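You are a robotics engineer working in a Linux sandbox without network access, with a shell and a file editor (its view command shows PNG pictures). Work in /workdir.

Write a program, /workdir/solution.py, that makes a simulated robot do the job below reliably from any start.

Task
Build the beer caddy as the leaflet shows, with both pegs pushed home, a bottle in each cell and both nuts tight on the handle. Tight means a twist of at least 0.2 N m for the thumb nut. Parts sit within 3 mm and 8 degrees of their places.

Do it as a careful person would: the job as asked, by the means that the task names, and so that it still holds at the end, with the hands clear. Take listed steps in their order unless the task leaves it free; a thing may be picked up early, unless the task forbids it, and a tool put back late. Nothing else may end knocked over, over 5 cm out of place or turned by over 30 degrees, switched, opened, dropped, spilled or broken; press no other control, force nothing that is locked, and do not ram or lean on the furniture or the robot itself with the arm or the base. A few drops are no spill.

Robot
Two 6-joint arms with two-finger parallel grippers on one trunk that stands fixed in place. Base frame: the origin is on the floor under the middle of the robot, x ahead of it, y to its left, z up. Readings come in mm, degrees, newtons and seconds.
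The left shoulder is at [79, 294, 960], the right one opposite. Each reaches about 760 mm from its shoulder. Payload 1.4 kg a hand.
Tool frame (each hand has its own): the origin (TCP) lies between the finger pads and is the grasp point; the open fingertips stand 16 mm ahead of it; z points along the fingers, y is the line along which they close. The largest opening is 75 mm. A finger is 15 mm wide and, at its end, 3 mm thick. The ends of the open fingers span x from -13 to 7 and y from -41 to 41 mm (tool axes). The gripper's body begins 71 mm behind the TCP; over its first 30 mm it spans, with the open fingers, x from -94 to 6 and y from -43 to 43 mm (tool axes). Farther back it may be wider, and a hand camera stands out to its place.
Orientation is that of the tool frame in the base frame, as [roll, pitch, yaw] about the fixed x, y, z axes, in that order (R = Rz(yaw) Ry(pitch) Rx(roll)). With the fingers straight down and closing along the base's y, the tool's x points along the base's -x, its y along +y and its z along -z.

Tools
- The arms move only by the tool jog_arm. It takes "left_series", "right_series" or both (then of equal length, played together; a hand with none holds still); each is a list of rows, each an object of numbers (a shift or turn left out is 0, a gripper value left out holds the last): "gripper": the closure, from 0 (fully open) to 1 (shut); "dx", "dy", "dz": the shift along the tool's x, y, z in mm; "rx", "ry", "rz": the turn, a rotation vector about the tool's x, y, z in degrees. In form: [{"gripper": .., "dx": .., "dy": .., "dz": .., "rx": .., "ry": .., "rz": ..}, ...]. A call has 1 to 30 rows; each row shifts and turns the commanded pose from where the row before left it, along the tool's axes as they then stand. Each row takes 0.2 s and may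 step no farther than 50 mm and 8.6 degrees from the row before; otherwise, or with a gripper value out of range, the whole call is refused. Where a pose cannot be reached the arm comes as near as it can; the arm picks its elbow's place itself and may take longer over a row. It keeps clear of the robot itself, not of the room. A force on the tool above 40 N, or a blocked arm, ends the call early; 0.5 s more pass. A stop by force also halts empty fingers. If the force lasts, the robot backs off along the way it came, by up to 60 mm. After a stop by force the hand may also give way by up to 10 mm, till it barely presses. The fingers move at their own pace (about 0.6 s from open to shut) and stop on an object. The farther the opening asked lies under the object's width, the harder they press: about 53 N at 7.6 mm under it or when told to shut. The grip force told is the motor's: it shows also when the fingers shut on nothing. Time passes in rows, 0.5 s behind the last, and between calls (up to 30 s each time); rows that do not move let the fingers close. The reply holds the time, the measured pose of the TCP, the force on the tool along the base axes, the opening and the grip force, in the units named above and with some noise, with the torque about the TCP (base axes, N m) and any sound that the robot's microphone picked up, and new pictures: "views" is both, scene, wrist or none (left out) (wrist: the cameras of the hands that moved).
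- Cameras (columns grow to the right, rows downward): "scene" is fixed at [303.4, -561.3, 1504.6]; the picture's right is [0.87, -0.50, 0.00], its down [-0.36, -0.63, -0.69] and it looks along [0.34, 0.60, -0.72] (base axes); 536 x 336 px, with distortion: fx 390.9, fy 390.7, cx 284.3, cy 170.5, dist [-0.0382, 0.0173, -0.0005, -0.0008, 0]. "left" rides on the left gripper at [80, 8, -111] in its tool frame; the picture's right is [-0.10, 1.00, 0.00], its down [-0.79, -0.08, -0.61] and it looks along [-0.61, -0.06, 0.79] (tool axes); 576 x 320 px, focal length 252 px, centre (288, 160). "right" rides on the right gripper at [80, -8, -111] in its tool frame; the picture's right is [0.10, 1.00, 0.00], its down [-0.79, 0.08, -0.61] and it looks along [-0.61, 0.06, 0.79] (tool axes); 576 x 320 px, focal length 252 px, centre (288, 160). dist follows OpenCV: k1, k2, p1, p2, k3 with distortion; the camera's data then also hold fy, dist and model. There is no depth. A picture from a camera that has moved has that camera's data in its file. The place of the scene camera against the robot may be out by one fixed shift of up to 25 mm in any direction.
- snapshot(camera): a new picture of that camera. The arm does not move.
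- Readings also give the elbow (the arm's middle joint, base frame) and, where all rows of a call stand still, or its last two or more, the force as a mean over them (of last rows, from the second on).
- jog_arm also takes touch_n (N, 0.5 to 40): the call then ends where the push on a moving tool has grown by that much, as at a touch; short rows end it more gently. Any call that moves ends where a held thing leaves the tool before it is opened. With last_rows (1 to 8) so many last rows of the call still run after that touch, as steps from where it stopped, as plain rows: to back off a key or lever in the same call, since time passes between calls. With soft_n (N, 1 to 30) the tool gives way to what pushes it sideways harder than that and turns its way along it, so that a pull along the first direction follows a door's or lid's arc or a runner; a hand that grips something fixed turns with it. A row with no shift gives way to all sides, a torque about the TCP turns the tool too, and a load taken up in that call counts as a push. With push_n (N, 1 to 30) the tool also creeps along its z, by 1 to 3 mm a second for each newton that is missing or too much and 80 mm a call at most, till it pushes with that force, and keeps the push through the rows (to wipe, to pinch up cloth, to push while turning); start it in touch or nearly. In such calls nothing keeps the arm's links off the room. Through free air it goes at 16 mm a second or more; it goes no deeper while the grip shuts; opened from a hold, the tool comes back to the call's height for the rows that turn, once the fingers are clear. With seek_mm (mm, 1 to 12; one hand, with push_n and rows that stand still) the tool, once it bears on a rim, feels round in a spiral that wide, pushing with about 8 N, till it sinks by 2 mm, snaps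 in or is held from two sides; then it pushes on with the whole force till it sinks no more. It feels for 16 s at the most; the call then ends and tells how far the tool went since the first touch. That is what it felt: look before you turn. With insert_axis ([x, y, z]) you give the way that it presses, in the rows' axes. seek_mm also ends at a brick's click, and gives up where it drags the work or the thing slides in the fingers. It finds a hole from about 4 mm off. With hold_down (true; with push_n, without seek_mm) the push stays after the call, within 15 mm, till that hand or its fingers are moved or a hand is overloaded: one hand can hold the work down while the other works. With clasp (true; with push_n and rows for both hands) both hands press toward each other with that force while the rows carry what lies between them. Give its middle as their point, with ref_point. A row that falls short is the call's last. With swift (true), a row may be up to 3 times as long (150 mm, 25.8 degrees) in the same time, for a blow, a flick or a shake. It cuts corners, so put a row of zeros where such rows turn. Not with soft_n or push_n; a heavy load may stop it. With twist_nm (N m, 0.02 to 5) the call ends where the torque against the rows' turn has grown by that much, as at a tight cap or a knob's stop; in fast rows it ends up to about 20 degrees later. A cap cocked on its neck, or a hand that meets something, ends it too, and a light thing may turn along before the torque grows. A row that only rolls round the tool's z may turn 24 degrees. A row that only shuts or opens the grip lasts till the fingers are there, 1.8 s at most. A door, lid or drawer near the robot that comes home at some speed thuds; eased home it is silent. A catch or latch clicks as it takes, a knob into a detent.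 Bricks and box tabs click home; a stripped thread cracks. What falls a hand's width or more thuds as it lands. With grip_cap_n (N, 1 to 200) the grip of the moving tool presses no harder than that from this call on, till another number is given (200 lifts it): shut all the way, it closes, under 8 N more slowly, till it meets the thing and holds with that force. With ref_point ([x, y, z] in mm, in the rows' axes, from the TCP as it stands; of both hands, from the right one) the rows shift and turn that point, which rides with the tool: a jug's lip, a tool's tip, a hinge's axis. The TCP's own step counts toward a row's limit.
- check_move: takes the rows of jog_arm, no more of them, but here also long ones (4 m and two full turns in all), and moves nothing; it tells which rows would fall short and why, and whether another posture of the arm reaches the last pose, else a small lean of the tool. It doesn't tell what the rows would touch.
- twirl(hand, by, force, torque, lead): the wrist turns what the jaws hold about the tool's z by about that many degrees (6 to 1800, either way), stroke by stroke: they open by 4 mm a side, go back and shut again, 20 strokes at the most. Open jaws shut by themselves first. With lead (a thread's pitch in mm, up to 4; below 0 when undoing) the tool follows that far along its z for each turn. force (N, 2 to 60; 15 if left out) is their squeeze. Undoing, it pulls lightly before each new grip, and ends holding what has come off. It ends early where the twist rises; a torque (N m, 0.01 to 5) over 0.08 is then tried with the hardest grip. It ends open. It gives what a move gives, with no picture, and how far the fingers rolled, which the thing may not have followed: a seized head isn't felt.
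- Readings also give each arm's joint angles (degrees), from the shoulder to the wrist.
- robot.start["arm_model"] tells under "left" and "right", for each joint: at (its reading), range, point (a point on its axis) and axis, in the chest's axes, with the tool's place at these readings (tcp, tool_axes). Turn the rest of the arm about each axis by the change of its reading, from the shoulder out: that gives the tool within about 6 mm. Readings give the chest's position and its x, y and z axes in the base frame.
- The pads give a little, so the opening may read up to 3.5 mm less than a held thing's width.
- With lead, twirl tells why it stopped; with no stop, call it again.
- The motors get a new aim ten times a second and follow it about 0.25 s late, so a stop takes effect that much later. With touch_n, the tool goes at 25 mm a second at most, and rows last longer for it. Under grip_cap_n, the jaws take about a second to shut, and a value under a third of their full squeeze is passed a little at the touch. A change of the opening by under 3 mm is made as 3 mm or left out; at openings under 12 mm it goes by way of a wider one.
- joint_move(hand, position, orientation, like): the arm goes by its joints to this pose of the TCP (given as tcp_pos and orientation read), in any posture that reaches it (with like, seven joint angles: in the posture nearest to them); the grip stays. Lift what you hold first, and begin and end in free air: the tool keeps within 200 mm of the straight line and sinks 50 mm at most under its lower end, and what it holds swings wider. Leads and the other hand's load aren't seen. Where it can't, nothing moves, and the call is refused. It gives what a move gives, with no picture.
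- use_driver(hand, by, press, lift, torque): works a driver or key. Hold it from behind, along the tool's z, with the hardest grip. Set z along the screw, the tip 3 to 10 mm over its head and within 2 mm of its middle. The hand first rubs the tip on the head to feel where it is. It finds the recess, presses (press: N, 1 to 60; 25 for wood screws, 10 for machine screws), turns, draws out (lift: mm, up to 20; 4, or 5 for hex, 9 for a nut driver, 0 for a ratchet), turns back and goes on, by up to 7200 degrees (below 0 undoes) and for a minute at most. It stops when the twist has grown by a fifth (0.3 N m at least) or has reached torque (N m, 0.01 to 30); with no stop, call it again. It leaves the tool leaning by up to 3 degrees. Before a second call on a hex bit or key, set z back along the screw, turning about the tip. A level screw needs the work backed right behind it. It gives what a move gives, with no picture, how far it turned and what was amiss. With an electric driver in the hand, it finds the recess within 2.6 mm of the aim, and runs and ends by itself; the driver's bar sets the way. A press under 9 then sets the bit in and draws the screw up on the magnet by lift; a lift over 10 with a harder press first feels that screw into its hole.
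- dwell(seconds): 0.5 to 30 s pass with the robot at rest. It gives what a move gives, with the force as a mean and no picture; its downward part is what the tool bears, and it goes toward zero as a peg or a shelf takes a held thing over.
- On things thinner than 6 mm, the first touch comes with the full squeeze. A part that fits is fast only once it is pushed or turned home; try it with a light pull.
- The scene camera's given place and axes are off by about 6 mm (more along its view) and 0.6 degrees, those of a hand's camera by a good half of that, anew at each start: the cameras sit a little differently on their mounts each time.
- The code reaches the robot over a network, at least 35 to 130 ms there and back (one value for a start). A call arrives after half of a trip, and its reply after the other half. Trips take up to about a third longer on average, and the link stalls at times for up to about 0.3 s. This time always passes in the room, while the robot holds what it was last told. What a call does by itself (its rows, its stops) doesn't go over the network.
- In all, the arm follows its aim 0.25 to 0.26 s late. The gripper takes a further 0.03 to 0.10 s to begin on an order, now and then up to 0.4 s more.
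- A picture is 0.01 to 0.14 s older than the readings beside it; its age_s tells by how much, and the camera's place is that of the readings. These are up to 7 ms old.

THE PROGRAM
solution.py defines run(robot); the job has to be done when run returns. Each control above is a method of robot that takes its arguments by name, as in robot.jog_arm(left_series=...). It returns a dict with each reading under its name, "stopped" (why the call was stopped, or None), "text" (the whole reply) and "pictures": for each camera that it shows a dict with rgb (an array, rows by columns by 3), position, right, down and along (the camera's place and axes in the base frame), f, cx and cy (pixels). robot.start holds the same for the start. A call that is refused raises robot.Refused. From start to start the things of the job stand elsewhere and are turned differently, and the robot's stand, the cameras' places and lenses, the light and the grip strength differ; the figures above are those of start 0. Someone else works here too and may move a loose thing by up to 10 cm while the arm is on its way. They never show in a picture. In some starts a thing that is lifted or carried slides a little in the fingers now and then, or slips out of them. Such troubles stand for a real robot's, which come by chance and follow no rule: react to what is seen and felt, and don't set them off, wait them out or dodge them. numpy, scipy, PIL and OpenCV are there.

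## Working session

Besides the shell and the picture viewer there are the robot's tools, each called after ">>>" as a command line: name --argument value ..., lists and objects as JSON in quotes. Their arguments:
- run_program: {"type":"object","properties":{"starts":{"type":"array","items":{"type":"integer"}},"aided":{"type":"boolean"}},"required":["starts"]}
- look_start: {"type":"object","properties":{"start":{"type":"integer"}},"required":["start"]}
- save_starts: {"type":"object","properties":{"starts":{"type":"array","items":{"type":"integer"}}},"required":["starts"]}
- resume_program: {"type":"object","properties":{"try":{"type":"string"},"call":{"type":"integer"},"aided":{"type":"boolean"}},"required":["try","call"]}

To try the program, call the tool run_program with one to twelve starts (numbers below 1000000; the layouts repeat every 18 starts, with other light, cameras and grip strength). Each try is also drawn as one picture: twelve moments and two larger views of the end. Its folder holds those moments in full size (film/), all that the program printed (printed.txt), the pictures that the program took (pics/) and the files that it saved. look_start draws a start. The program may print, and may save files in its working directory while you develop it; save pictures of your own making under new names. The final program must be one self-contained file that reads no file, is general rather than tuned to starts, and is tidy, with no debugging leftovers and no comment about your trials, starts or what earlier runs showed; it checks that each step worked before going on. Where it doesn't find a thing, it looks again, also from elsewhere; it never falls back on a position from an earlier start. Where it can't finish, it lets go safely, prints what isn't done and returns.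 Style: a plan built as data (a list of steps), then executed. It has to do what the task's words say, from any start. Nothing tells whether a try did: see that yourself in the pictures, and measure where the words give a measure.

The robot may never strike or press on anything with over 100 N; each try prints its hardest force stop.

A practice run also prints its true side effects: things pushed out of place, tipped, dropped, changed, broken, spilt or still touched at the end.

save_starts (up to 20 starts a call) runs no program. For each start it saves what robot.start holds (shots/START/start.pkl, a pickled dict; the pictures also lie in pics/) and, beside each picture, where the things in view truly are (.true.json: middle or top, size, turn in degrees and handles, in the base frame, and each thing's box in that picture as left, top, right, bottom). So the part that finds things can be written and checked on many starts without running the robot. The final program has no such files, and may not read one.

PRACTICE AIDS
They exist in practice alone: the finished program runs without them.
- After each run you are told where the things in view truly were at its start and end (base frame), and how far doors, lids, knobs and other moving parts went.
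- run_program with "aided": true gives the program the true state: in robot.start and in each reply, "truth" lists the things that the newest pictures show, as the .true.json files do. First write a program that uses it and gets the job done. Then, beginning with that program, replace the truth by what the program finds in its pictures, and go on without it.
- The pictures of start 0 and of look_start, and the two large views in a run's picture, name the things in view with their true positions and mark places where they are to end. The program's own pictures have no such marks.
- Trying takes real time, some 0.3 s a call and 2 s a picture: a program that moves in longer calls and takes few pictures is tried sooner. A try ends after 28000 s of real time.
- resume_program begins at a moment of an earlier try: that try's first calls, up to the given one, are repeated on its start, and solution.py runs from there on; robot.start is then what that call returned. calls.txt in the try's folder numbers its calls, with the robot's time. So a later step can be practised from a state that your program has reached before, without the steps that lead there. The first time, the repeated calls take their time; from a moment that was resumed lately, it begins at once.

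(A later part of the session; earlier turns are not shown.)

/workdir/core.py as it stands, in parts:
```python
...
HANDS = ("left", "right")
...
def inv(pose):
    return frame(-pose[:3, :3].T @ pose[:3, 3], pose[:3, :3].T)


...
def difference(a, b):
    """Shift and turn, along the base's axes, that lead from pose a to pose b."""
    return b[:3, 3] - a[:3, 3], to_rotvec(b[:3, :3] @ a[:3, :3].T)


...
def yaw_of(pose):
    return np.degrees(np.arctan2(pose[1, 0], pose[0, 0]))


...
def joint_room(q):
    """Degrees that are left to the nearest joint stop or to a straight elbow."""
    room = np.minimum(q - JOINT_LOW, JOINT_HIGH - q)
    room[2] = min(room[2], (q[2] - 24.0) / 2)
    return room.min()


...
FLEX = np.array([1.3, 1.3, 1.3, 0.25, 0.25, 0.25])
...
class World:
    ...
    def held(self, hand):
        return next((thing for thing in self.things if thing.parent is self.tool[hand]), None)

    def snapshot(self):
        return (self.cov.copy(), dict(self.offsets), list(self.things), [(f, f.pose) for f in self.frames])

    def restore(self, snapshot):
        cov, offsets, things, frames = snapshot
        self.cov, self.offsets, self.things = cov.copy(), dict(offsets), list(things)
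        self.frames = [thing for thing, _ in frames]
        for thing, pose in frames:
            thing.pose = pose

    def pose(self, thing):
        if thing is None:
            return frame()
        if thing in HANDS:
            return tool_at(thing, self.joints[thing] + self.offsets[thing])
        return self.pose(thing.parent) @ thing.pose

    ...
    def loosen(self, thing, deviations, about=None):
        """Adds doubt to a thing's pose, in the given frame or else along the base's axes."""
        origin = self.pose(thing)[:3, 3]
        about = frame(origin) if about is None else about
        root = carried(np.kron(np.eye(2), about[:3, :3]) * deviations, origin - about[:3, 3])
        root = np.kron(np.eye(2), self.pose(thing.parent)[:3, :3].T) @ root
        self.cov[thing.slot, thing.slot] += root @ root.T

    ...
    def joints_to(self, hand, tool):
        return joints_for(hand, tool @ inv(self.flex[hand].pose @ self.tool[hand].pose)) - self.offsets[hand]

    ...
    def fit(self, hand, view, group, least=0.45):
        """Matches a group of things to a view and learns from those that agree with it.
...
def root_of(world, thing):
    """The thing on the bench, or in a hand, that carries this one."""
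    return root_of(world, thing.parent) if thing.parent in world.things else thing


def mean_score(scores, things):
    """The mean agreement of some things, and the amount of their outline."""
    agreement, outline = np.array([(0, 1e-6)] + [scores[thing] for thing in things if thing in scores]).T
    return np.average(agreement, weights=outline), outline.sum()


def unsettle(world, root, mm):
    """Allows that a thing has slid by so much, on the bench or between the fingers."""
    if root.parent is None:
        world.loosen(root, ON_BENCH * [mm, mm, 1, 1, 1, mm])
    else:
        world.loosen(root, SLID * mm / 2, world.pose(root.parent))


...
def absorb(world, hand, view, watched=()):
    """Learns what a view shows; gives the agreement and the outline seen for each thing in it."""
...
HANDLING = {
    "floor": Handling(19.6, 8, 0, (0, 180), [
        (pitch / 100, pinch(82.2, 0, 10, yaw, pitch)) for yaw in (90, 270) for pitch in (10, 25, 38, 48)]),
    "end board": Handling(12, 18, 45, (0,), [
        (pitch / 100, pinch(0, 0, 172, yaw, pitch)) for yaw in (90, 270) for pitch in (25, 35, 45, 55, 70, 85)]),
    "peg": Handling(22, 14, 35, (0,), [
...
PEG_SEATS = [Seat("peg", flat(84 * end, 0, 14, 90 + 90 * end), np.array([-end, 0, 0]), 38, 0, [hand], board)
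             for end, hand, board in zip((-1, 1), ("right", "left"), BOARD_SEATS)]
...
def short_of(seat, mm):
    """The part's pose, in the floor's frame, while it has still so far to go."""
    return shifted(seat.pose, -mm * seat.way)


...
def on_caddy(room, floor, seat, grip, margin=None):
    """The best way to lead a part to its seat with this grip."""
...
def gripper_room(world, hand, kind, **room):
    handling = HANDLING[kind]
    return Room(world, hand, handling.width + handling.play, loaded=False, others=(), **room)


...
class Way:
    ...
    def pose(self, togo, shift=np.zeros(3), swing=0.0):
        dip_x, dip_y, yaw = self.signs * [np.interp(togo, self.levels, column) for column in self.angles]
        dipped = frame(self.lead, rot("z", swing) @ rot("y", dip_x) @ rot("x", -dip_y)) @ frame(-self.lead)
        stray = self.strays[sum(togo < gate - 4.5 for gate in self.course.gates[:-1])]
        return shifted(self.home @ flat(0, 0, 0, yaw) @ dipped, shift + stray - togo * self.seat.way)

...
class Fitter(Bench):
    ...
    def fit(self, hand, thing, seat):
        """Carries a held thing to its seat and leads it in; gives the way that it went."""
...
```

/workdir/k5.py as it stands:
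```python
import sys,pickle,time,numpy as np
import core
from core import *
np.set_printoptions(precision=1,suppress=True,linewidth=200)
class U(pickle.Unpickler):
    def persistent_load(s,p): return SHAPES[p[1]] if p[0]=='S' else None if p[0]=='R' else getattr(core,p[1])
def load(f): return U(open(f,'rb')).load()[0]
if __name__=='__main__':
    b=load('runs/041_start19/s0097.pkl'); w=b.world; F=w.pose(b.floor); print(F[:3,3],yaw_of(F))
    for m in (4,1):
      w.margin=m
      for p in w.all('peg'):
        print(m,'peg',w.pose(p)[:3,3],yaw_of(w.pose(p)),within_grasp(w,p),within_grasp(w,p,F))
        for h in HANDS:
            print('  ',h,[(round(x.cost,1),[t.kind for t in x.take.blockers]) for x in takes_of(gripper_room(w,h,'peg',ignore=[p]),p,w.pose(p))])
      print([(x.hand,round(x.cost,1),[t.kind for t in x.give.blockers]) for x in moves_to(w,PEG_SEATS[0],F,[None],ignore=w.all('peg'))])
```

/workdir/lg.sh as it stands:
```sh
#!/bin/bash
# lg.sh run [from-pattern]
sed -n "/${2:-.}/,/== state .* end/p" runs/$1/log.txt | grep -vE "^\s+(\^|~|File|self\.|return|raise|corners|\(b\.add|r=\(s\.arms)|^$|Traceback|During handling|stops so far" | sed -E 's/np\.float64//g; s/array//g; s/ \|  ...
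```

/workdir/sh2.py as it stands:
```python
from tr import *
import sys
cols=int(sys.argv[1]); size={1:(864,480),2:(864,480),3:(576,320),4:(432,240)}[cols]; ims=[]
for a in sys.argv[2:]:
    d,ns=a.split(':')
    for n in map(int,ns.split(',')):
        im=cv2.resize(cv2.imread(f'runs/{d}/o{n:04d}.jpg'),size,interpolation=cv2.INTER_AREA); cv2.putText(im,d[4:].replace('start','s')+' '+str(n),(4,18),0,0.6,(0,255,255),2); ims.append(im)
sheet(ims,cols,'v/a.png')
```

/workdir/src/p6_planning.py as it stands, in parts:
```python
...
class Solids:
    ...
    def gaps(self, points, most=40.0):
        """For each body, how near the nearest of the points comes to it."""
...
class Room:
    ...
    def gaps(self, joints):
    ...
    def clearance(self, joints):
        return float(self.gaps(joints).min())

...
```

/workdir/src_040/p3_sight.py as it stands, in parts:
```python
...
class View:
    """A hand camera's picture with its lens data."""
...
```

```bash
cd /workdir && sed -n 1,190p src/p6_planning.py; cat > c2.py <<'E'
from k5 import *
b=load('runs/043_start46/s0219.pkl'); w=b.world; F=w.pose(b.floor); print(F[:3,3],yaw_of(F)); peg=w.held('left'); seat=PEG_SEATS[1]
print('held',peg.pose); 
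for c,g in HANDLING['peg'].grips: print(np.r_[difference(g,inv(peg.pose))], on_caddy(gripper_room(w,'left','peg'),F,seat,g).cost, on_caddy(gripper_room(w,'left','peg'),F,seat,g,1.0).cost)
room=gripper_room(w,'left','peg')
for mm in (58,20,0):
    tool=F@short_of(seat,mm)@inv(peg.pose); q=w.joints_to('left',tool); print(mm,q,joint_room(q),np.sort(room.gaps(q))[:4],room.clearance(q))
print(w.pose(peg),w.joints['left'],room.clearance(w.joints['left']))
E
OMP_NUM_THREADS=1 python c2.py
```

```text
# ---------------------------------------------------------------- room to move, ways and viewpoints

LEVERS = np.array([8.0, 8.0, 7.0, 4.5, 3.2, 2.2])  # mm that the hand goes for a degree of each joint
ARMS_APART = 26.0  # the robot keeps this much more between its arms
TRUNK = (Shape().box((-300, 60), span(440), (0, 1100), ROBOT).box((-300, 163), span(1100), (780, 874), ROBOT)
         .box((0, 118), span(104, 300), (874, 1002), ROBOT).box((0, 118), span(104, -300), (874, 1002), ROBOT).finish())
# From the slat rack's middle: the bench; the wall, leaflet, brewing gear and hoses that border the work;
# and the space in which a bottle may stand that has not been found.
BENCH = Shape().box((-112, 600), (-1500, 225), (-60, -9), GREY).finish()
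BORDER = (Shape().box((-600, 600), (225, 300), (-700, 900), GREY).box((520, 600), (-1500, 225), (0, 900), GREY)
          .prism([(345, 0), (440, 300), (520, 300), (520, 0)], 1, -500, 90, GREY)
          .box((178, 520), (-1500, -594), (0, 135), GREY).box((215, 520), (-1500, -680), (0, 300), GREY)
          .box((-66, 118), (-1500, -656), (0, 9), GREY).prism(ring(38, 16, (-27, -656)), 2, 0, 9, GREY)
          .prism(ring(38, 16, (79, -656)), 2, 0, 9, GREY).finish())
UNSEEN = Shape().box(*WORKTOP.T, (0, 168), GREY).finish()


@functools.cache
def skin(shape, spacing):
    """Points all over a shape's surface."""
    points = [shape.corners]
    for piece in shape.solids:
        for a, b, c in piece.corners[ConvexHull(piece.corners).simplices]:
            n = int(2 * max(norm(a - b), norm(b - c), norm(c - a)) / spacing) + 1
            i, j = np.triu_indices(n + 1)
            points.append(a + np.outer(i, b - a) / n + np.outer(j - i, c - a) / n)
    points = np.vstack(points)
    first = np.unique(np.floor(points / spacing), axis=0, return_index=True)[1]
    return np.unique(np.vstack([shape.corners, points[first]]).round(1), axis=0)


def skins(bodies, spacing=11.0):
    return [apply(pose, skin(shape, spacing)) for shape, pose in bodies]


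class Solids:
    """Bodies packed for quick questions about distances and lines of sight."""

    def __init__(self, bodies):
        pieces = [(number, piece, pose) for number, (shape, pose) in enumerate(bodies)
                  for piece in shape.solids if piece.material != HOLE]
        normals = [piece.normals @ pose[:3, :3].T for _, piece, pose in pieces]
        offsets = [piece.offsets + turned @ pose[:3, 3] for (_, piece, pose), turned in zip(pieces, normals)]
        corners = [apply(pose, piece.corners) for _, piece, pose in pieces]
        self.low, self.high = np.array([c.min(0) for c in corners]), np.array([c.max(0) for c in corners])
        self.size, self.owner = len(bodies), np.array([number for number, *_ in pieces])
        self.counts = np.array([len(turned) for turned in normals])
        self.planes = np.c_[np.vstack(normals), -np.concatenate(offsets)].astype(np.float32)

    def near(self, points, reach):
        chosen = ((self.low < points.max(0) + reach) & (self.high > points.min(0) - reach)).all(1)
        counts = self.counts[chosen]
        return self.owner[chosen], self.planes[np.repeat(chosen, self.counts)], np.cumsum(counts) - counts

    def gaps(self, points, most=40.0):
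        """For each body, how near the nearest of the points comes to it."""
        owner, planes, starts = self.near(points, most)
        gaps = np.full(self.size, most)
        if len(starts):
            heights = planes[:, :3] @ points.T.astype(np.float32) + planes[:, 3:]
            np.minimum.at(gaps, owner, np.maximum.reduceat(heights, starts).min(1))
        return gaps

    def in_sight(self, eye, points):
        _, planes, starts = self.near(np.vstack([points, eye]), 0)
        if not len(starts):
            return np.ones(len(points), bool)
        rate = planes[:, :3] @ (points - eye - 2 * unit(points - eye)).T.astype(np.float32)
        cross = -(planes[:, :3] @ eye + planes[:, 3])[:, None] / np.where(np.abs(rate) < 1e-6, 1e-6, rate)
        entry = np.maximum.reduceat(np.where(rate < 0, cross, 0), starts)
        leave = np.minimum.reduceat(np.where(rate >= 0, cross, 1), starts)
        return ~(np.maximum(entry, 0) < np.minimum(leave, 1)).any(0)


class Room:
    """The space that one arm has among all that it must not touch.

    loaded: with what the hand carries; others: the joint angles to reckon with for the other arm."""

    def __init__(self, world, hand, opening=None, ignore=(), extra=(), loaded=True, others=None):
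        self.world, self.hand, held = world, hand, world.held(hand)
        self.load = [(held.shape, held.pose)] if held and loaded else []
        self.gripper = gripper_bodies(hand, world.opening[hand] if opening is None else opening)
        self.parts = skins(self.gripper + self.load)
        self.things = [thing for thing in world.things if thing is not held and thing not in ignore]
        self.bodies = [(thing.shape, world.pose(thing)) for thing in self.things] + list(extra)
        arm = [body for joints in ([world.joints[other(hand)]] if others is None else others)
               for body in world.arm_bodies(other(hand), joints, world.opening[other(hand)])]
        self.other_arm = slice(len(self.bodies), len(self.bodies) + len(arm))
        self.bodies += arm
        if world.bench is not None:
            self.bodies += [(BORDER, world.bench), (BENCH, world.bench)]
        unseen = [(UNSEEN, world.bench)] * (sum(bottle.found_from is None for bottle in world.all("bottle")) < 4)
        if world.bench is None:
            unseen = [(UNSEEN, raised(AHEAD, 75))]
        self.solids, self.trunk = Solids(self.bodies + unseen), Solids([(TRUNK, frame())])
        self.overlooked = None

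    def overlook(self, thing):
        """Until further notice, this thing is the one to be touched."""
        self.overlooked = self.things.index(thing) if thing in self.things else None

    def gaps(self, joints):
        tool = self.world.tool_for(self.hand, joints)
        _, places, axes = chain(self.hand, joints + self.world.offsets[self.hand])
        wrist = apply(link_frame(places[3], places[4], axes[1]), skin(SHAPES["wrist"], 16.0))
        links = np.vstack([np.linspace(places[2], places[3], 7), places[4], (places[3] + places[4]) / 2])
        most = 40.0 + ARMS_APART * (self.other_arm.stop > self.other_arm.start)
        gaps = [self.solids.gaps(apply(tool, points), most) for points in self.parts]
        gaps = np.min(gaps + [self.solids.gaps(links, most + 42) - 42, self.solids.gaps(wrist, most + 6) - 6], axis=0)
        gaps[self.other_arm] -= ARMS_APART
        if self.overlooked is not None:
            gaps[self.overlooked] = gaps.max()
        as_read = apply(tool_at(self.hand, joints), np.vstack(self.parts[:4]))  # the robot guards its body by the readings
        return np.append(gaps, min(self.trunk.gaps(as_read)[0] + 2, self.trunk.gaps(links, 85.0)[0] - 45))

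    def clearance(self, joints):
        return float(self.gaps(joints).min())

    def judge(self, tools, margin=None):
        """The cost of having the tool at these poses, and the loose things that are in its way."""
        margin = margin or self.world.margin
        joints = [self.world.joints_to(self.hand, tool) for tool in tools]
        spare = min(map(joint_room, joints))
        if spare < margin - 1.5:
            return np.inf, []
        gaps = np.min([self.gaps(angles) for angles in joints], axis=0)
        loose = [n for n, thing in enumerate(self.things) if is_loose(thing) and gaps[n] < margin + 3]
        free = np.delete(gaps, loose).min()
        cost = 4 / (min(spare, 20) + 1) + 6 / min(free, 20) + 3 * len(loose) if free >= margin else np.inf
        return cost, [self.things[n] for n in loose]

    def way_out(self, joints, enough=24.0, slack=1.5):
        """Joint angles along the line that best leads the hand out of a tight place.

        It bends where a joint's range ends; it may come nearer to a thing by the slack (mm) only."""
        tool, now = self.world.tool_for(self.hand, joints), self.gaps(joints)
        best, back = (min(now.min(), enough), []), -tool[:3, 2]
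        limits = np.minimum(JOINT_LOW + [1, 1, 23, 1, 1, 1], joints), np.maximum(JOINT_HIGH - 1, joints)
        for direction in unit(np.vstack([back, UP, back + UP, back + UP + lift(ring(1.5, 8), 2, 0)])):
            way = []
            while len(way) < 20 and best[0] < enough - len(way) / 5:
                straight = self.world.joints_to(self.hand, shifted(tool, 10 * (len(way) + 1) * direction))
                way = way + [np.clip(straight, *limits)]
                gaps = self.gaps(way[-1])
                if norm(way[-1] - straight) > 20 or (gaps < np.minimum(now, 7) - slack).any():
                    break
                best = max(best, (min(gaps.min(), enough) - len(way) / 5, way), key=lambda entry: entry[0])
        return self.way_out(joints, enough, 5.0) if best[0] < 8 and slack < 5 else best[1]

    def way(self, start, goal):
        """Joint angles that lead from start to goal by straight stretches, as clear of everything as can be."""
        if joint_room(goal) < -1.5:
            raise NoWay(f"the {self.hand} arm does not reach so far")
        out, back = [start] + self.way_out(start, 18), [goal] + self.way_out(goal, 18)
        way = self.search(start, goal, 22.0, 0)
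        for margin in (22.0, 10.0):
            middle = None if way else self.search(out[-1], back[-1], margin, 400)
            way = out[:-1] + middle + back[-2::-1] if middle else way
        if not way:
            raise NoWay(f"the {self.hand} arm has no free way")
        return way

    def search(self, start, goal, margin, turns):
        ends = [(end, self.gaps(end) - 1.5) for end in (start, goal)]

        def tilt(joints):
            return tilt_of(self.world.tool_for(self.hand, joints) @ self.load[0][1]) if self.load else 0

        def reach(a, b):
            """How far along the stretch from a to b the arm is free."""
            length, share = max(norm((b - a) * LEVERS), 1e-6), 0.0
            while share < 1:
                joints = a + share * (b - a)
                need = np.min([gaps + margin / 150 * norm((joints - end) * LEVERS) for end, gaps in ends], axis=0)
                spare = (self.gaps(joints) - np.minimum(need, margin)).min()
                if spare < 0 or tilt(joints) > most_tilt:
                    return max(share - 20 / length, 0.0)
                share += (spare + 6) / length
            return 1.0

        most_tilt = max(tilt(start), tilt(goal)) + 25
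        if reach(start, goal) == 1:
            return [start, goal]
        trees, random = ([[start]], [[goal]]), self.world.random
        for turn in range(turns):
            aim = self.detour(start, goal, turn)
            branches = []
[472.6 152.8 740.1] 94.67478151974072
held [[ -0.4   0.   -0.9 -15.7]
 [  0.    1.    0.   -0.4]
 [  0.9  -0.   -0.4  48.4]
 [  0.    0.    0.    1. ]]
[-21.1   0.4  -6.2   0.  -29.1  -0.1] inf 2.7729830281162764
[-20.7   0.4  -5.9   0.  -26.1  -0.1] 1.5277086104250723 1.5277086104250723
[ -22.2    0.4   -6.8 -135.9    0.   118. ] inf inf
[ -21.8    0.4   -6.6 -138.9    0.   114.4] inf inf
[ -21.4    0.4   -6.4 -141.9    0.   110.7] inf inf
58 [ -23.4   68.2   69.1   81.8   29.2 -134.5] -16.505049162198958 [-25.5  -7.7  38.8  40. ] -25.47637939453125
20 [ -18.4   63.4   77.9   70.2   26.3 -126. ] -7.972746788666839 [-25.4 -10.6  40.   40. ] -25.4154052734375
0 [ -15.7   61.    82.1   63.5   24.9 -120.6] -2.5801146379679665 [-25.4 -10.7  26.1  31.9] -25.3583984375
[[  0.2  -1.    0.1 467.3]
 [  0.9   0.2   0.4 547.7]
 [ -0.4   0.    0.9 765.6]
 [  0.    0.    0.    1. ]] [-17.2  37.5 104.3  14.  125.5  51.9] 35.91815185546875
```

```bash
cd /workdir && W=170 ./lg.sh 043_start46 "step 3 True" | sed -n 3,24p; ls runs/043_start46/o02[01]*; python sh2.py 3 043_start46:204,211,213,215,219,221
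```

```text
 look 191 right 0.1s peg:0.58/37
 sits end board [ 0.92 56.46 0. 0. ] [ 0.06 -0.28 0.11] [ 0. -0.18 -0.05]
[191 326s] grasp ('left', 'peg', ([359., -16., 749.]), (3.5))
[191 326s] rest right
 look 193 right 0.3s 
 look 195 left 0.1s peg:0.80/38
 look 197 left 0.1s peg:0.73/46
 look 201 left 0.1s peg:0.69/44
[201 347s] set_down (([467., 538., 750.]), 79)
 look 205 left 0.0s peg:0.73/46
 look 211 left 0.0s peg:0.82/34
[211 369s] grasp ('left', 'peg', ([468., 536., 750.]), (3.4))
 look 213 left 0.0s slat r:0.01/4 forked:0.00/11 peg:0.64/22
 look 215 left 0.1s slat r:0.05/6 peg:0.44/27
 look 219 left 0.1s peg:0.81/18
[219 380s] fit ('left', 'peg')
TROUBLE 4 NoWay("the left hand can't bring the peg to its place as it holds it") add>bring>fit>best_way
== state 219 t=380.0 trouble 4
recover peg
 look 221 left 0.0s peg:0.81/20
 look 222 right 0.1s 
[222 381s] fit ('left', 'peg')
runs/043_start46/o0201.jpg
runs/043_start46/o0205.jpg
runs/043_start46/o0211.jpg
runs/043_start46/o0213.jpg
runs/043_start46/o0215.jpg
runs/043_start46/o0219.jpg[ WARN:0@0.231] global loadsave.cpp:275 findDecoder imread_('runs/043_start46/o0204.jpg'): can't open/read file: check file path/integrity
Traceback (most recent call last):
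  File "/workdir/sh2.py", line 7, in <module>
    im=cv2.resize(cv2.imread(f'runs/{d}/o{n:04d}.jpg'),size,interpolation=cv2.INTER_AREA); cv2.putText(im,d[4:].replace('start','s')+' '+str(n),(4,18),0,0.6,(0,255,255),2); ims.append(im)
cv2.error: OpenCV(4.12.0) /io/opencv/modules/imgproc/src/resize.cpp:4208: error: (-215:Assertion failed) !ssize.empty() in function 'resize'
```

View /workdir/v/a.png

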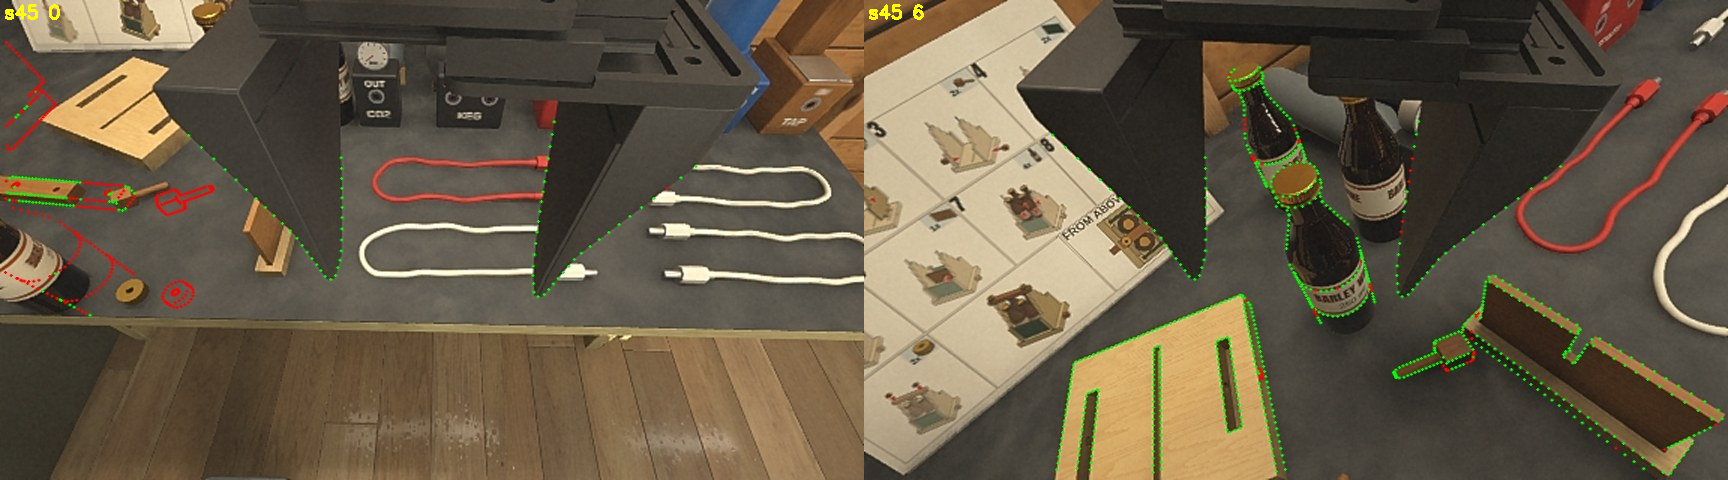

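```bash
cd /workdir && python sh2.py 2 043_start46:211,213,215,219
```

```text
(no output)
```

View /workdir/v/a.png

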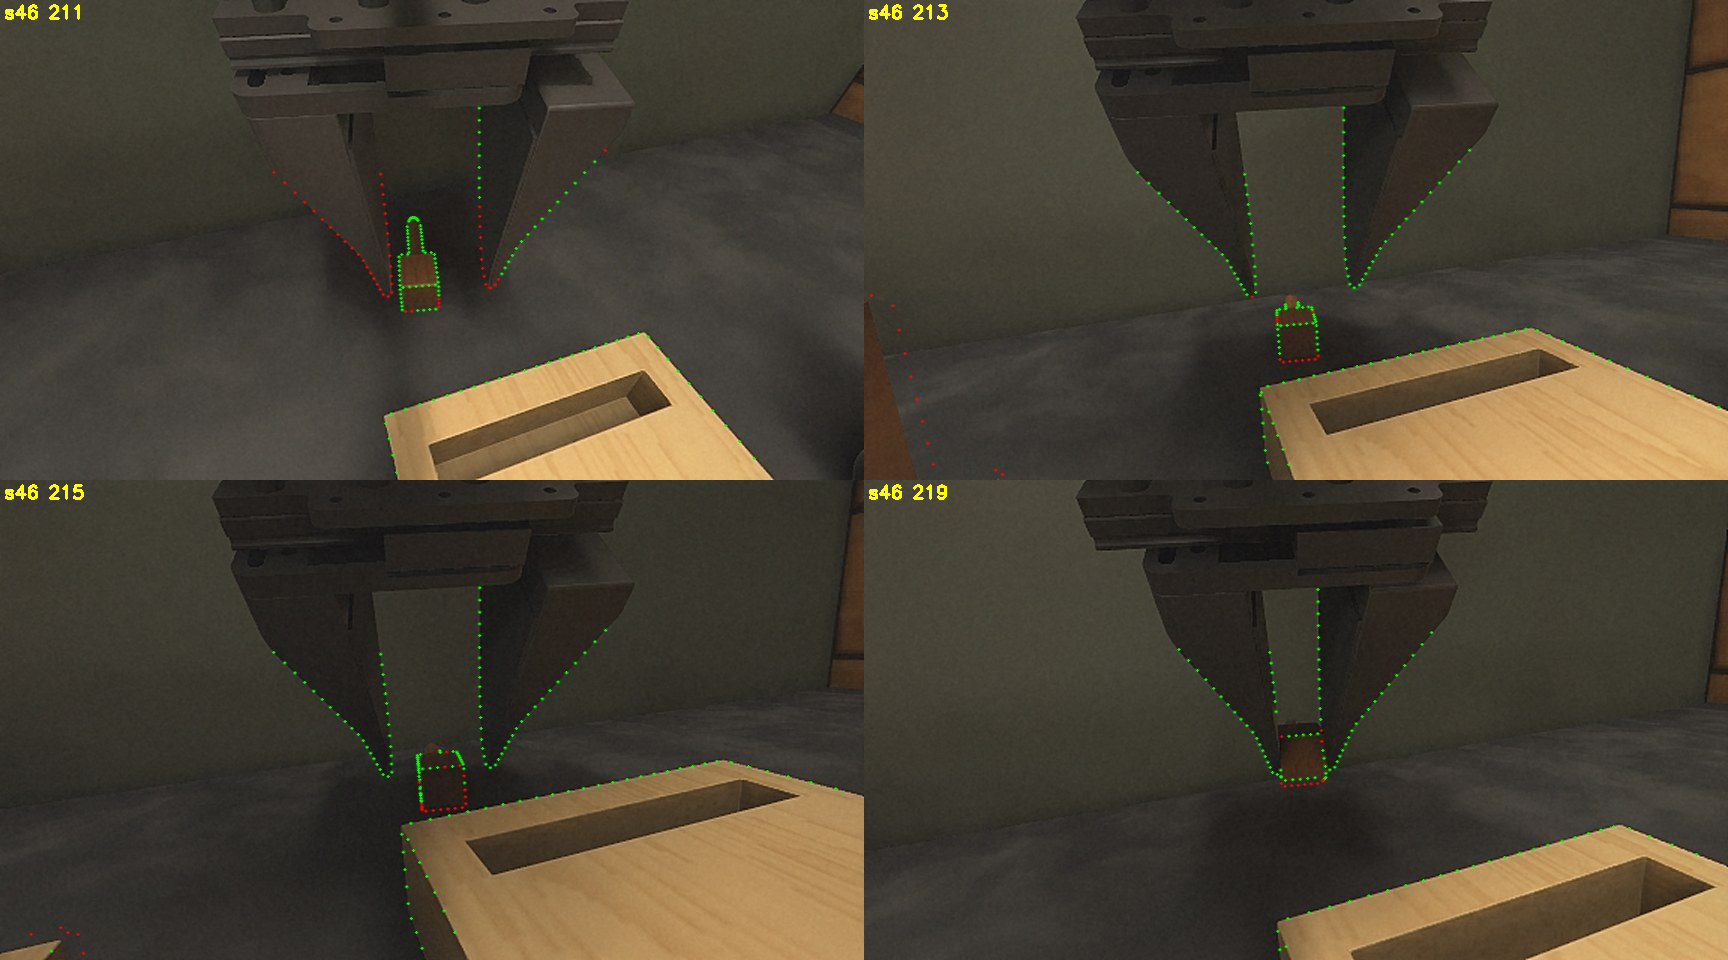

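```bash
cd /workdir && cat > c3.py <<'E'
from k5 import *
import glob
np.set_printoptions(precision=1,suppress=True,linewidth=200)
def fit_widely(world, hand, view, group, flex=0.0):
    before, families = world.snapshot(), {}
    P0={t:t.pose for t in group}
    for thing in group:
        families.setdefault(root_of(world, thing), []).append(thing)
    scores = world.fit(hand, view, group)
    for mm in (4, 12):
        poor = [root for root, family in families.items()
                for agreement, outline in [mean_score(scores, family)] if agreement < 0.58 and outline > 8]
        if not poor:
            break
        best, doubted = world.snapshot(), sum((families[root] for root in poor), [])
        world.restore(before)
        world.loosen(world.flex[hand], FLEX * mm * flex)
        for root in poor:
            unsettle(world, root, mm)
        wider = world.fit(hand, view, group)
        if (mean_score(wider, doubted)[0] > max(mean_score(scores, doubted)[0] + 0.1, 0.5)
                and mean_score(wider, group)[0] > mean_score(scores, group)[0]):
            for r in poor:
                if r.parent is not None:
                    d,t=difference(P0[r],r.pose); print(NAME,hand[0],'own' if world.held(hand) is r else 'other',r.kind,mm,'%.2f/%.0f'%mean_score(scores,[r]),'%.2f/%.0f'%mean_score(wider,[r]),d,t,flush=True)
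            scores = wider
        else:
            world.restore(best)
    return scores
core.fit_widely=fit_widely
core.find_missing=lambda *a:None
class V: pass
for d in sys.argv[1:]:
  for f in sorted(glob.glob(f'runs/{d}/w*.pkl')):
    w,hand,rgb,fo,watched=U(open(f,'rb')).load()
    if not any(map(w.held,HANDS)): continue
    NAME=d+' '+f[-8:-4]
    absorb(w,hand,View(dict(rgb=rgb,f=fo,cx=288,cy=160)),watched)
E
sed -n 1,40p src/p3_sight.py | grep -n "def __init__" -A12; export OMP_NUM_THREADS=1; (python c3.py 043_start46 043_start37 043_start60 043_start47 043_start48 042_start40 > c3a.txt 2>&1 &  python c3.py 042_start41 042_start42 042_start43 042_start44 042_start19 041_start20 041_start31 > c3b.txt 2>&1; wait); cat c3a.txt c3b.txt | cut -c1-140
```

```text
8:    def __init__(self, picture):
9-        self.rgb = np.asarray(picture["rgb"])
10-        self.light = cv2.GaussianBlur((self.rgb.astype(np.float32) / 255) ** 2.2, (0, 0), 0.5)
11-        self.f = float(picture["f"])
12-        self.centre = np.array([picture["cx"] - 0.5, picture["cy"] - 0.5])
13-        self.size = np.array(self.rgb.shape[1::-1])
14-
15-    def project(self, points):
16-        return self.centre + self.f * points[..., :2] / np.maximum(points[..., 2:], 1.0)
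17-
18-    def rays(self, pixels):
19-        plane = (np.asarray(pixels, float) - self.centre) / self.f
20-        return np.concatenate([plane, np.ones(plane.shape[:-1] + (1,))], axis=-1)
043_start46 0033 r other end board 4 0.38/16 0.86/19 [ 1.9  0.  -1.1] [-0.   0.6  0. ]
043_start46 0165 l other peg 4 0.38/30 0.58/30 [ 1.9 -0.1 -3.4] [ 0.1 -4.2  0. ]
043_start46 0169 l other peg 4 0.51/33 0.64/32 [-0.4 -0.1  1.2] [0.1 2.9 0.1]
043_start46 0219 l own peg 12 0.55/22 0.81/18 [ 1.4 -0.4 20.7] [-0.  26.3 -0.1]
043_start37 0227 l other peg 4 0.52/36 0.67/38 [ 1.5 -0.  -3.9] [-0.1 -0.6  0.2]
043_start37 0736 l other bottle 4 0.55/56 0.71/50 [-4.4 -0.8  7. ] [ 0.1 -3.2 -0.3]
043_start60 0121 l own bottle 4 0.46/63 0.66/52 [ 5.3  0.  -1.2] [-0.2  5.6 -0.2]
043_start60 0232 l own peg 12 0.30/23 0.69/13 [-23.1   0.1  -2.2] [-0.1 -4.1  0.1]
043_start60 0267 r other peg 12 0.05/27 0.51/19 [19.4  0.1  0.2] [-0.  -5.7 -0.1]
043_start60 0275 r other peg 4 0.35/24 0.51/24 [-2.5 -0.   3.9] [ 0.   0.1 -0. ]
043_start60 0474 r other forked divider 12 0.37/27 0.51/27 [ 6.8  0.1 -1.2] [ 0.  -0.7 -0.2]
043_start60 0480 r other forked divider 4 0.19/29 0.54/31 [-9.9  0.1  0.7] [-0.   0.6 -0.1]
043_start60 0667 l own bottle 4 0.52/58 0.70/50 [ 5.3 -1.8 -1.4] [ 0.4  5.3 -0.5]
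043_start60 0672 r other bottle 4 0.44/82 0.80/74 [-8.8  0.5 10.5] [-0.1 -8.   0.2]
043_start47 0198 l own bottle 12 0.54/63 0.68/56 [1.5 0.9 3.2] [-0.4  4.1 -0.1]
043_start48 0188 l other peg 4 0.38/33 0.69/32 [ 2.5 -0.  -3.1] [ 0. -1.  0.]
042_start40 0216 l other peg 4 0.56/24 0.70/23 [ 2.1 -0.  -2.4] [ 0.  -0.6  0. ]
042_start40 0638 r own bottle 4 0.50/56 0.62/57 [10.9 -0.1 -7.9] [-0.1  7.2 -0.2]
042_start41 0181 l other peg 4 0.14/33 0.76/32 [ 1.4 -0.  -4.7] [ 0.  -5.4  0. ]
042_start41 0454 r other bottle 4 0.38/82 0.80/80 [ 4.1  0.4 -3.9] [-0.1  1.2  0.1]
042_start42 0178 l other peg 4 0.46/30 0.63/29 [ 3.2 -0.  -5.1] [ 0.1 -0.2  0. ]
042_start42 0273 l own peg 4 0.52/23 0.63/20 [-3.1 -0.   1.8] [ 0.  -0.4 -0. ]
042_start42 0470 r other forked divider 12 0.41/11 0.54/9 [-1.3  0.   3.7] [-0.  -1.1 -0. ]
042_start43 0111 l other peg 4 0.47/26 0.61/24 [ 2.  -0.  -3.3] [-0.  -1.7  0. ]
042_start43 0154 r own bottle 4 0.52/57 0.62/57 [  9.   -0.9 -10.5] [ 0.2  2.8 -0.1]
042_start43 0647 r other handle 4 0.50/10 0.71/9 [ 0.9 -0.   0.5] [0.  0.1 0. ]
042_start44 0218 l other bottle 4 0.45/70 0.78/71 [ 6.  -0.  -9.1] [ 0.   3.2 -0. ]
042_start44 0248 l other peg 4 0.51/37 0.66/36 [ 2.4 -0.1 -3.5] [ 0.2 -0.8  0.2]
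042_start44 0252 l other peg 4 0.52/40 0.77/39 [ 2.  -0.1 -1.4] [ 0.1 -0.3  0.1]
042_start19 0279 l other peg 4 0.52/33 0.62/34 [ 2.4 -0.1 -4.4] [ 0.2 -1.2  0.1]
042_start19 0289 l other peg 4 0.05/23 0.55/18 [11. -0.  4.] [0.  0.7 0. ]
042_start19 0514 l other peg 4 0.17/11 0.60/11 [-5.5 -0.  -5. ] [-0.  -3.5 -0. ]
042_start19 0516 l other peg 4 0.21/29 0.65/27 [ 7.1 -0.   1.4] [ 0.1 -2.   0. ]
041_start20 0178 l other peg 4 0.42/35 0.69/33 [ 2.  -0.  -2.7] [0.  1.1 0. ]
041_start20 0242 l own peg 4 0.52/26 0.63/21 [-2.4 -0.1  0.7] [ 0.1 -0.8 -0.1]
```

>>> save_starts --starts '[500,501,502,503,504,505,506,507,508,509,510,511,512,513,514,515,516,517,518,519]'

```text
shots/500: start.pkl, pics/000_scene.true.json, pics/000_right.true.json, pics/000_left.true.json
shots/501: start.pkl, pics/000_scene.true.json, pics/000_right.true.json, pics/000_left.true.json
shots/502: start.pkl, pics/000_scene.true.json, pics/000_right.true.json, pics/000_left.true.json
shots/503: start.pkl, pics/000_scene.true.json, pics/000_right.true.json, pics/000_left.true.json
shots/504: start.pkl, pics/000_scene.true.json, pics/000_right.true.json, pics/000_left.true.json
shots/505: start.pkl, pics/000_scene.true.json, pics/000_right.true.json, pics/000_left.true.json
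shots/506: start.pkl, pics/000_scene.true.json, pics/000_right.true.json, pics/000_left.true.json
shots/507: start.pkl, pics/000_scene.true.json, pics/000_right.true.json, pics/000_left.true.json
shots/508: start.pkl, pics/000_scene.true.json, pics/000_right.true.json, pics/000_left.true.json
shots/509: start.pkl, pics/000_scene.true.json, pics/000_right.true.json, pics/000_left.true.json
shots/510: start.pkl, pics/000_scene.true.json, pics/000_right.true.json, pics/000_left.true.json
shots/511: start.pkl, pics/000_scene.true.json, pics/000_right.true.json, pics/000_left.true.json
shots/512: start.pkl, pics/000_scene.true.json, pics/000_right.true.json, pics/000_left.true.json
shots/513: start.pkl, pics/000_scene.true.json, pics/000_right.true.json, pics/000_left.true.json
shots/514: start.pkl, pics/000_scene.true.json, pics/000_right.true.json, pics/000_left.true.json
shots/515: start.pkl, pics/000_scene.true.json, pics/000_right.true.json, pics/000_left.true.json
shots/516: start.pkl, pics/000_scene.true.json, pics/000_right.true.json, pics/000_left.true.json
shots/517: start.pkl, pics/000_scene.true.json, pics/000_right.true.json, pics/000_left.true.json
shots/518: start.pkl, pics/000_scene.true.json, pics/000_right.true.json, pics/000_left.true.json
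shots/519: start.pkl, pics/000_scene.true.json, pics/000_right.true.json, pics/000_left.true.json
```

>>> save_starts --starts '[520,521,522,523,524,525,526,527,528,529,530,531,532,533,534,535,536,537,538,539]'

```text
shots/520: start.pkl, pics/000_scene.true.json, pics/000_right.true.json, pics/000_left.true.json
shots/521: start.pkl, pics/000_scene.true.json, pics/000_right.true.json, pics/000_left.true.json
shots/522: start.pkl, pics/000_scene.true.json, pics/000_right.true.json, pics/000_left.true.json
shots/523: start.pkl, pics/000_scene.true.json, pics/000_right.true.json, pics/000_left.true.json
shots/524: start.pkl, pics/000_scene.true.json, pics/000_right.true.json, pics/000_left.true.json
shots/525: start.pkl, pics/000_scene.true.json, pics/000_right.true.json, pics/000_left.true.json
shots/526: start.pkl, pics/000_scene.true.json, pics/000_right.true.json, pics/000_left.true.json
shots/527: start.pkl, pics/000_scene.true.json, pics/000_right.true.json, pics/000_left.true.json
shots/528: start.pkl, pics/000_scene.true.json, pics/000_right.true.json, pics/000_left.true.json
shots/529: start.pkl, pics/000_scene.true.json, pics/000_right.true.json, pics/000_left.true.json
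shots/530: start.pkl, pics/000_scene.true.json, pics/000_right.true.json, pics/000_left.true.json
shots/531: start.pkl, pics/000_scene.true.json, pics/000_right.true.json, pics/000_left.true.json
shots/532: start.pkl, pics/000_scene.true.json, pics/000_right.true.json, pics/000_left.true.json
shots/533: start.pkl, pics/000_scene.true.json, pics/000_right.true.json, pics/000_left.true.json
shots/534: start.pkl, pics/000_scene.true.json, pics/000_right.true.json, pics/000_left.true.json
shots/535: start.pkl, pics/000_scene.true.json, pics/000_right.true.json, pics/000_left.true.json
shots/536: start.pkl, pics/000_scene.true.json, pics/000_right.true.json, pics/000_left.true.json
shots/537: start.pkl, pics/000_scene.true.json, pics/000_right.true.json, pics/000_left.true.json
shots/538: start.pkl, pics/000_scene.true.json, pics/000_right.true.json, pics/000_left.true.json
shots/539: start.pkl, pics/000_scene.true.json, pics/000_right.true.json, pics/000_left.true.json
```

>>> save_starts --starts '[540,541,542,543,544,545,546,547,548,549,550,551,552,553,554,555,556,557,558,45]'

```text
shots/540: start.pkl, pics/000_scene.true.json, pics/000_right.true.json, pics/000_left.true.json
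shots/541: start.pkl, pics/000_scene.true.json, pics/000_right.true.json, pics/000_left.true.json
shots/542: start.pkl, pics/000_scene.true.json, pics/000_right.true.json, pics/000_left.true.json
shots/543: start.pkl, pics/000_scene.true.json, pics/000_right.true.json, pics/000_left.true.json
shots/544: start.pkl, pics/000_scene.true.json, pics/000_right.true.json, pics/000_left.true.json
shots/545: start.pkl, pics/000_scene.true.json, pics/000_right.true.json, pics/000_left.true.json
shots/546: start.pkl, pics/000_scene.true.json, pics/000_right.true.json, pics/000_left.true.json
shots/547: start.pkl, pics/000_scene.true.json, pics/000_right.true.json, pics/000_left.true.json
shots/548: start.pkl, pics/000_scene.true.json, pics/000_right.true.json, pics/000_left.true.json
shots/549: start.pkl, pics/000_scene.true.json, pics/000_right.true.json, pics/000_left.true.json
shots/550: start.pkl, pics/000_scene.true.json, pics/000_right.true.json, pics/000_left.true.json
shots/551: start.pkl, pics/000_scene.true.json, pics/000_right.true.json, pics/000_left.true.json
shots/552: start.pkl, pics/000_scene.true.json, pics/000_right.true.json, pics/000_left.true.json
shots/553: start.pkl, pics/000_scene.true.json, pics/000_right.true.json, pics/000_left.true.json
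shots/554: start.pkl, pics/000_scene.true.json, pics/000_right.true.json, pics/000_left.true.json
shots/555: start.pkl, pics/000_scene.true.json, pics/000_right.true.json, pics/000_left.true.json
shots/556: start.pkl, pics/000_scene.true.json, pics/000_right.true.json, pics/000_left.true.json
shots/557: start.pkl, pics/000_scene.true.json, pics/000_right.true.json, pics/000_left.true.json
shots/558: start.pkl, pics/000_scene.true.json, pics/000_right.true.json, pics/000_left.true.json
shots/45: start.pkl, pics/000_scene.true.json, pics/000_right.true.json, pics/000_left.true.json
```

```bash
cd /workdir; ls shots | wc -l; ls shots/500 shots/500/pics; head -c 700 shots/500/pics/000_left.true.json; echo; sed -n 1,45p src/p7_motion.py; cat tr.py | head -40
```

```text
78
shots/500:
pics
start.pkl

shots/500/pics:
000_left.json
000_left.png
000_left.true.json
000_right.json
000_right.png
000_right.true.json
000_scene.json
000_scene.png
000_scene.true.json
{"time_s": 0.0, "things": [{"name": "caddy floor", "centre": [536.0, 63.0, 752.0], "size": [184.0, 160.0, 24.0], "yaw": -110.0, "tilt": 0, "foot_top_z": [740.0, 764.0], "box": [162, 121, 287, 222]}, {"name": "end board", "centre": [545.0, 322.0, 862.0], "size": [12.0, 156.0, 237.0], "yaw": -90.0, "tilt": 0, "foot_top_z": [744.0, 981.0], "box": [380, 134, 446, 320]}, {"name": "locking peg", "centre": [476.0, -199.0, 749.0], "size": [18.0, 18.0, 60.0], "yaw": -106.0, "tilt": 90, "foot_top_z": [740.0, 758.0], "box": [35, 153, 81, 170]}, {"name": "side slat", "centre": [310.0, 270.0, 780.0], "size": [129.0, 8.0, 72.0], "yaw": -90.0, "tilt": 0, "foot_top_z": [744.0, 816.0], "box": [296, 2, 441, 3


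# ---------------------------------------------------------------- moving the arms

STIFFNESS = np.array([1.4, 1.4, 1.4, 0.175, 0.175, 0.175])  # N m for each degree that a joint trails its aim
FRICTION = np.array([0.27, 0.15, 0.1, 0.52, 0.44, 0.41])  # degrees by which it trails when it bears nothing
BEARING = np.array([0.0, 0.077, 0.06, 0.2, 0.05, 0.02])  # further degrees for each N m that it bears
SAG = np.array([0, -0.2, 0, 0, 0, 0])  # degrees by which a joint's aim is off at rest, until that is learnt
WEIGHTS = {"bottle": 3.9, "end board": 1.4, "nut": 0.5, "slat": 0.4, "handle": 0.4,
           "notched divider": 0.3, "forked divider": 0.3, "peg": 0.05}  # N


def torques(places, axes, point, force):
    return np.cross(axes, point - places) @ force / 1000


def own_weight(tool, places, axes):
    """The torques with which the joints hold up the arm itself."""
    links = [((places[1] + places[2]) / 2, 12.8, 2), ((places[2] + places[3]) / 2, 9.8, 3),
             (places[4], 5.9, 4), (apply(tool, [-30, 0, -110]), 8.8, 6)]
    return sum(torques(places, axes, point, weight * UP) * (np.arange(6) < joints) for point, weight, joints in links)


def eased(count):
    shares = np.arange(1, count + 1) / count
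    return shares ** 2 * (3 - 2 * shares)


def stretch(start, end, mm, degrees=3.0):
    """Poses from one to another, no farther apart than so many mm and degrees."""
    shift, turn = difference(start, end)
    count = int(max(norm(shift) / mm, norm(turn) / degrees)) + 1
    return [between(start, end, share) for share in np.arange(1, count + 1) / count]


def row(before, after):
    step = inv(before) @ after
    return dict(zip(("dx", "dy", "dz", "rx", "ry", "rz"), map(float, (*step[:3, 3], *to_rotvec(step[:3, :3])))))


class Arms:
    """Turns wanted poses into rows for the robot, and keeps the world up with the readings."""

    def __init__(self, robot):
        self.robot, self.world, self.reply = robot, World(), robot.start
from core import *
import json,glob,pickle
np.set_printoptions(precision=2,suppress=True,linewidth=200)
NAME={'caddy floor':'floor','locking peg':'peg','side slat':'slat','handle bar':'handle','stubby bottle':'bottle','thumb nut':'nut'}
def truth(s):
    out={}
    for f in glob.glob(f'/workdir/shots/{s%18}/pics/*.true.json'):
        for t in json.load(open(f))['things']: out[(t['name'],tuple(t['centre']))]=t
    res=[]
    for t in out.values():
        n=NAME.get(t['name'],t['name']); c=np.array(t['centre'],float); z=t['foot_top_z'][0]
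        res.append((n,flat(c[0],c[1],z if n!='peg' else 749,t['yaw'])))
        if n=='forked divider': res+=[('slat rack',flat(c[0]-52,c[1],740)),('board rack',flat(c[0]+131,c[1]+20,740))]
        if n=='notched divider': res.append(('divider stand',flat(c[0],c[1],740)))
    return res
def draw(w,hand,view,s=1.5,only=None):
    things,bodies=w.bodies(hand)
    E=Edges(view,w.pose(w.camera[hand]),bodies,[i for i,t in enumerate(things) if only is None or t in only])
    im=cv2.resize(view.rgb[:,:,::-1].copy(),None,fx=s,fy=s,interpolation=cv2.INTER_CUBIC)
    if len(E.pixel):
        E.measure(3); ch=np.arange(len(E.pixel)); wt=E.nearest(ch,ch*0.,0.9)[1]
        for p,x in zip(E.pixel,wt):
            cv2.circle(im,tuple(np.round(((p+0.5)*s-0.5)*8).astype(int)),7,(0,0,255) if x<0.3 else (0,255,0),-1,cv2.LINE_AA,3)
    return np.ascontiguousarray(im[::-1,::-1])
def sheet(ims,cols,out):
    ims=list(ims)
    while len(ims)%cols: ims.append(ims[0]*0)
    cv2.imwrite(out,np.vstack([np.hstack(ims[j:j+cols]) for j in range(0,len(ims),cols)]))
def align(w,tr):
    A=frame()
    for lim in(70,70,40,20,10):
        pr=[]
        for t in w.things:
            P=A@w.pose(t); c=[(norm(T[:3,3]-P[:3,3]),i) for i,(n,T) in enumerate(tr) if n==t.kind]
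            if c and min(c)[0]<lim: pr.append((w.pose(t)[:2,3],tr[min(c)[1]][1][:2,3]))
        if len(pr)<2: break
        a,b=np.array(pr).transpose(1,0,2); da,db=a-a.mean(0),b-b.mean(0)
        ang=np.degrees(np.arctan2((da[:,0]*db[:,1]-da[:,1]*db[:,0]).sum(),(da*db).sum()))
        A=flat(*b.mean(0),0,ang)@flat(*-a.mean(0),0)
    return A
```

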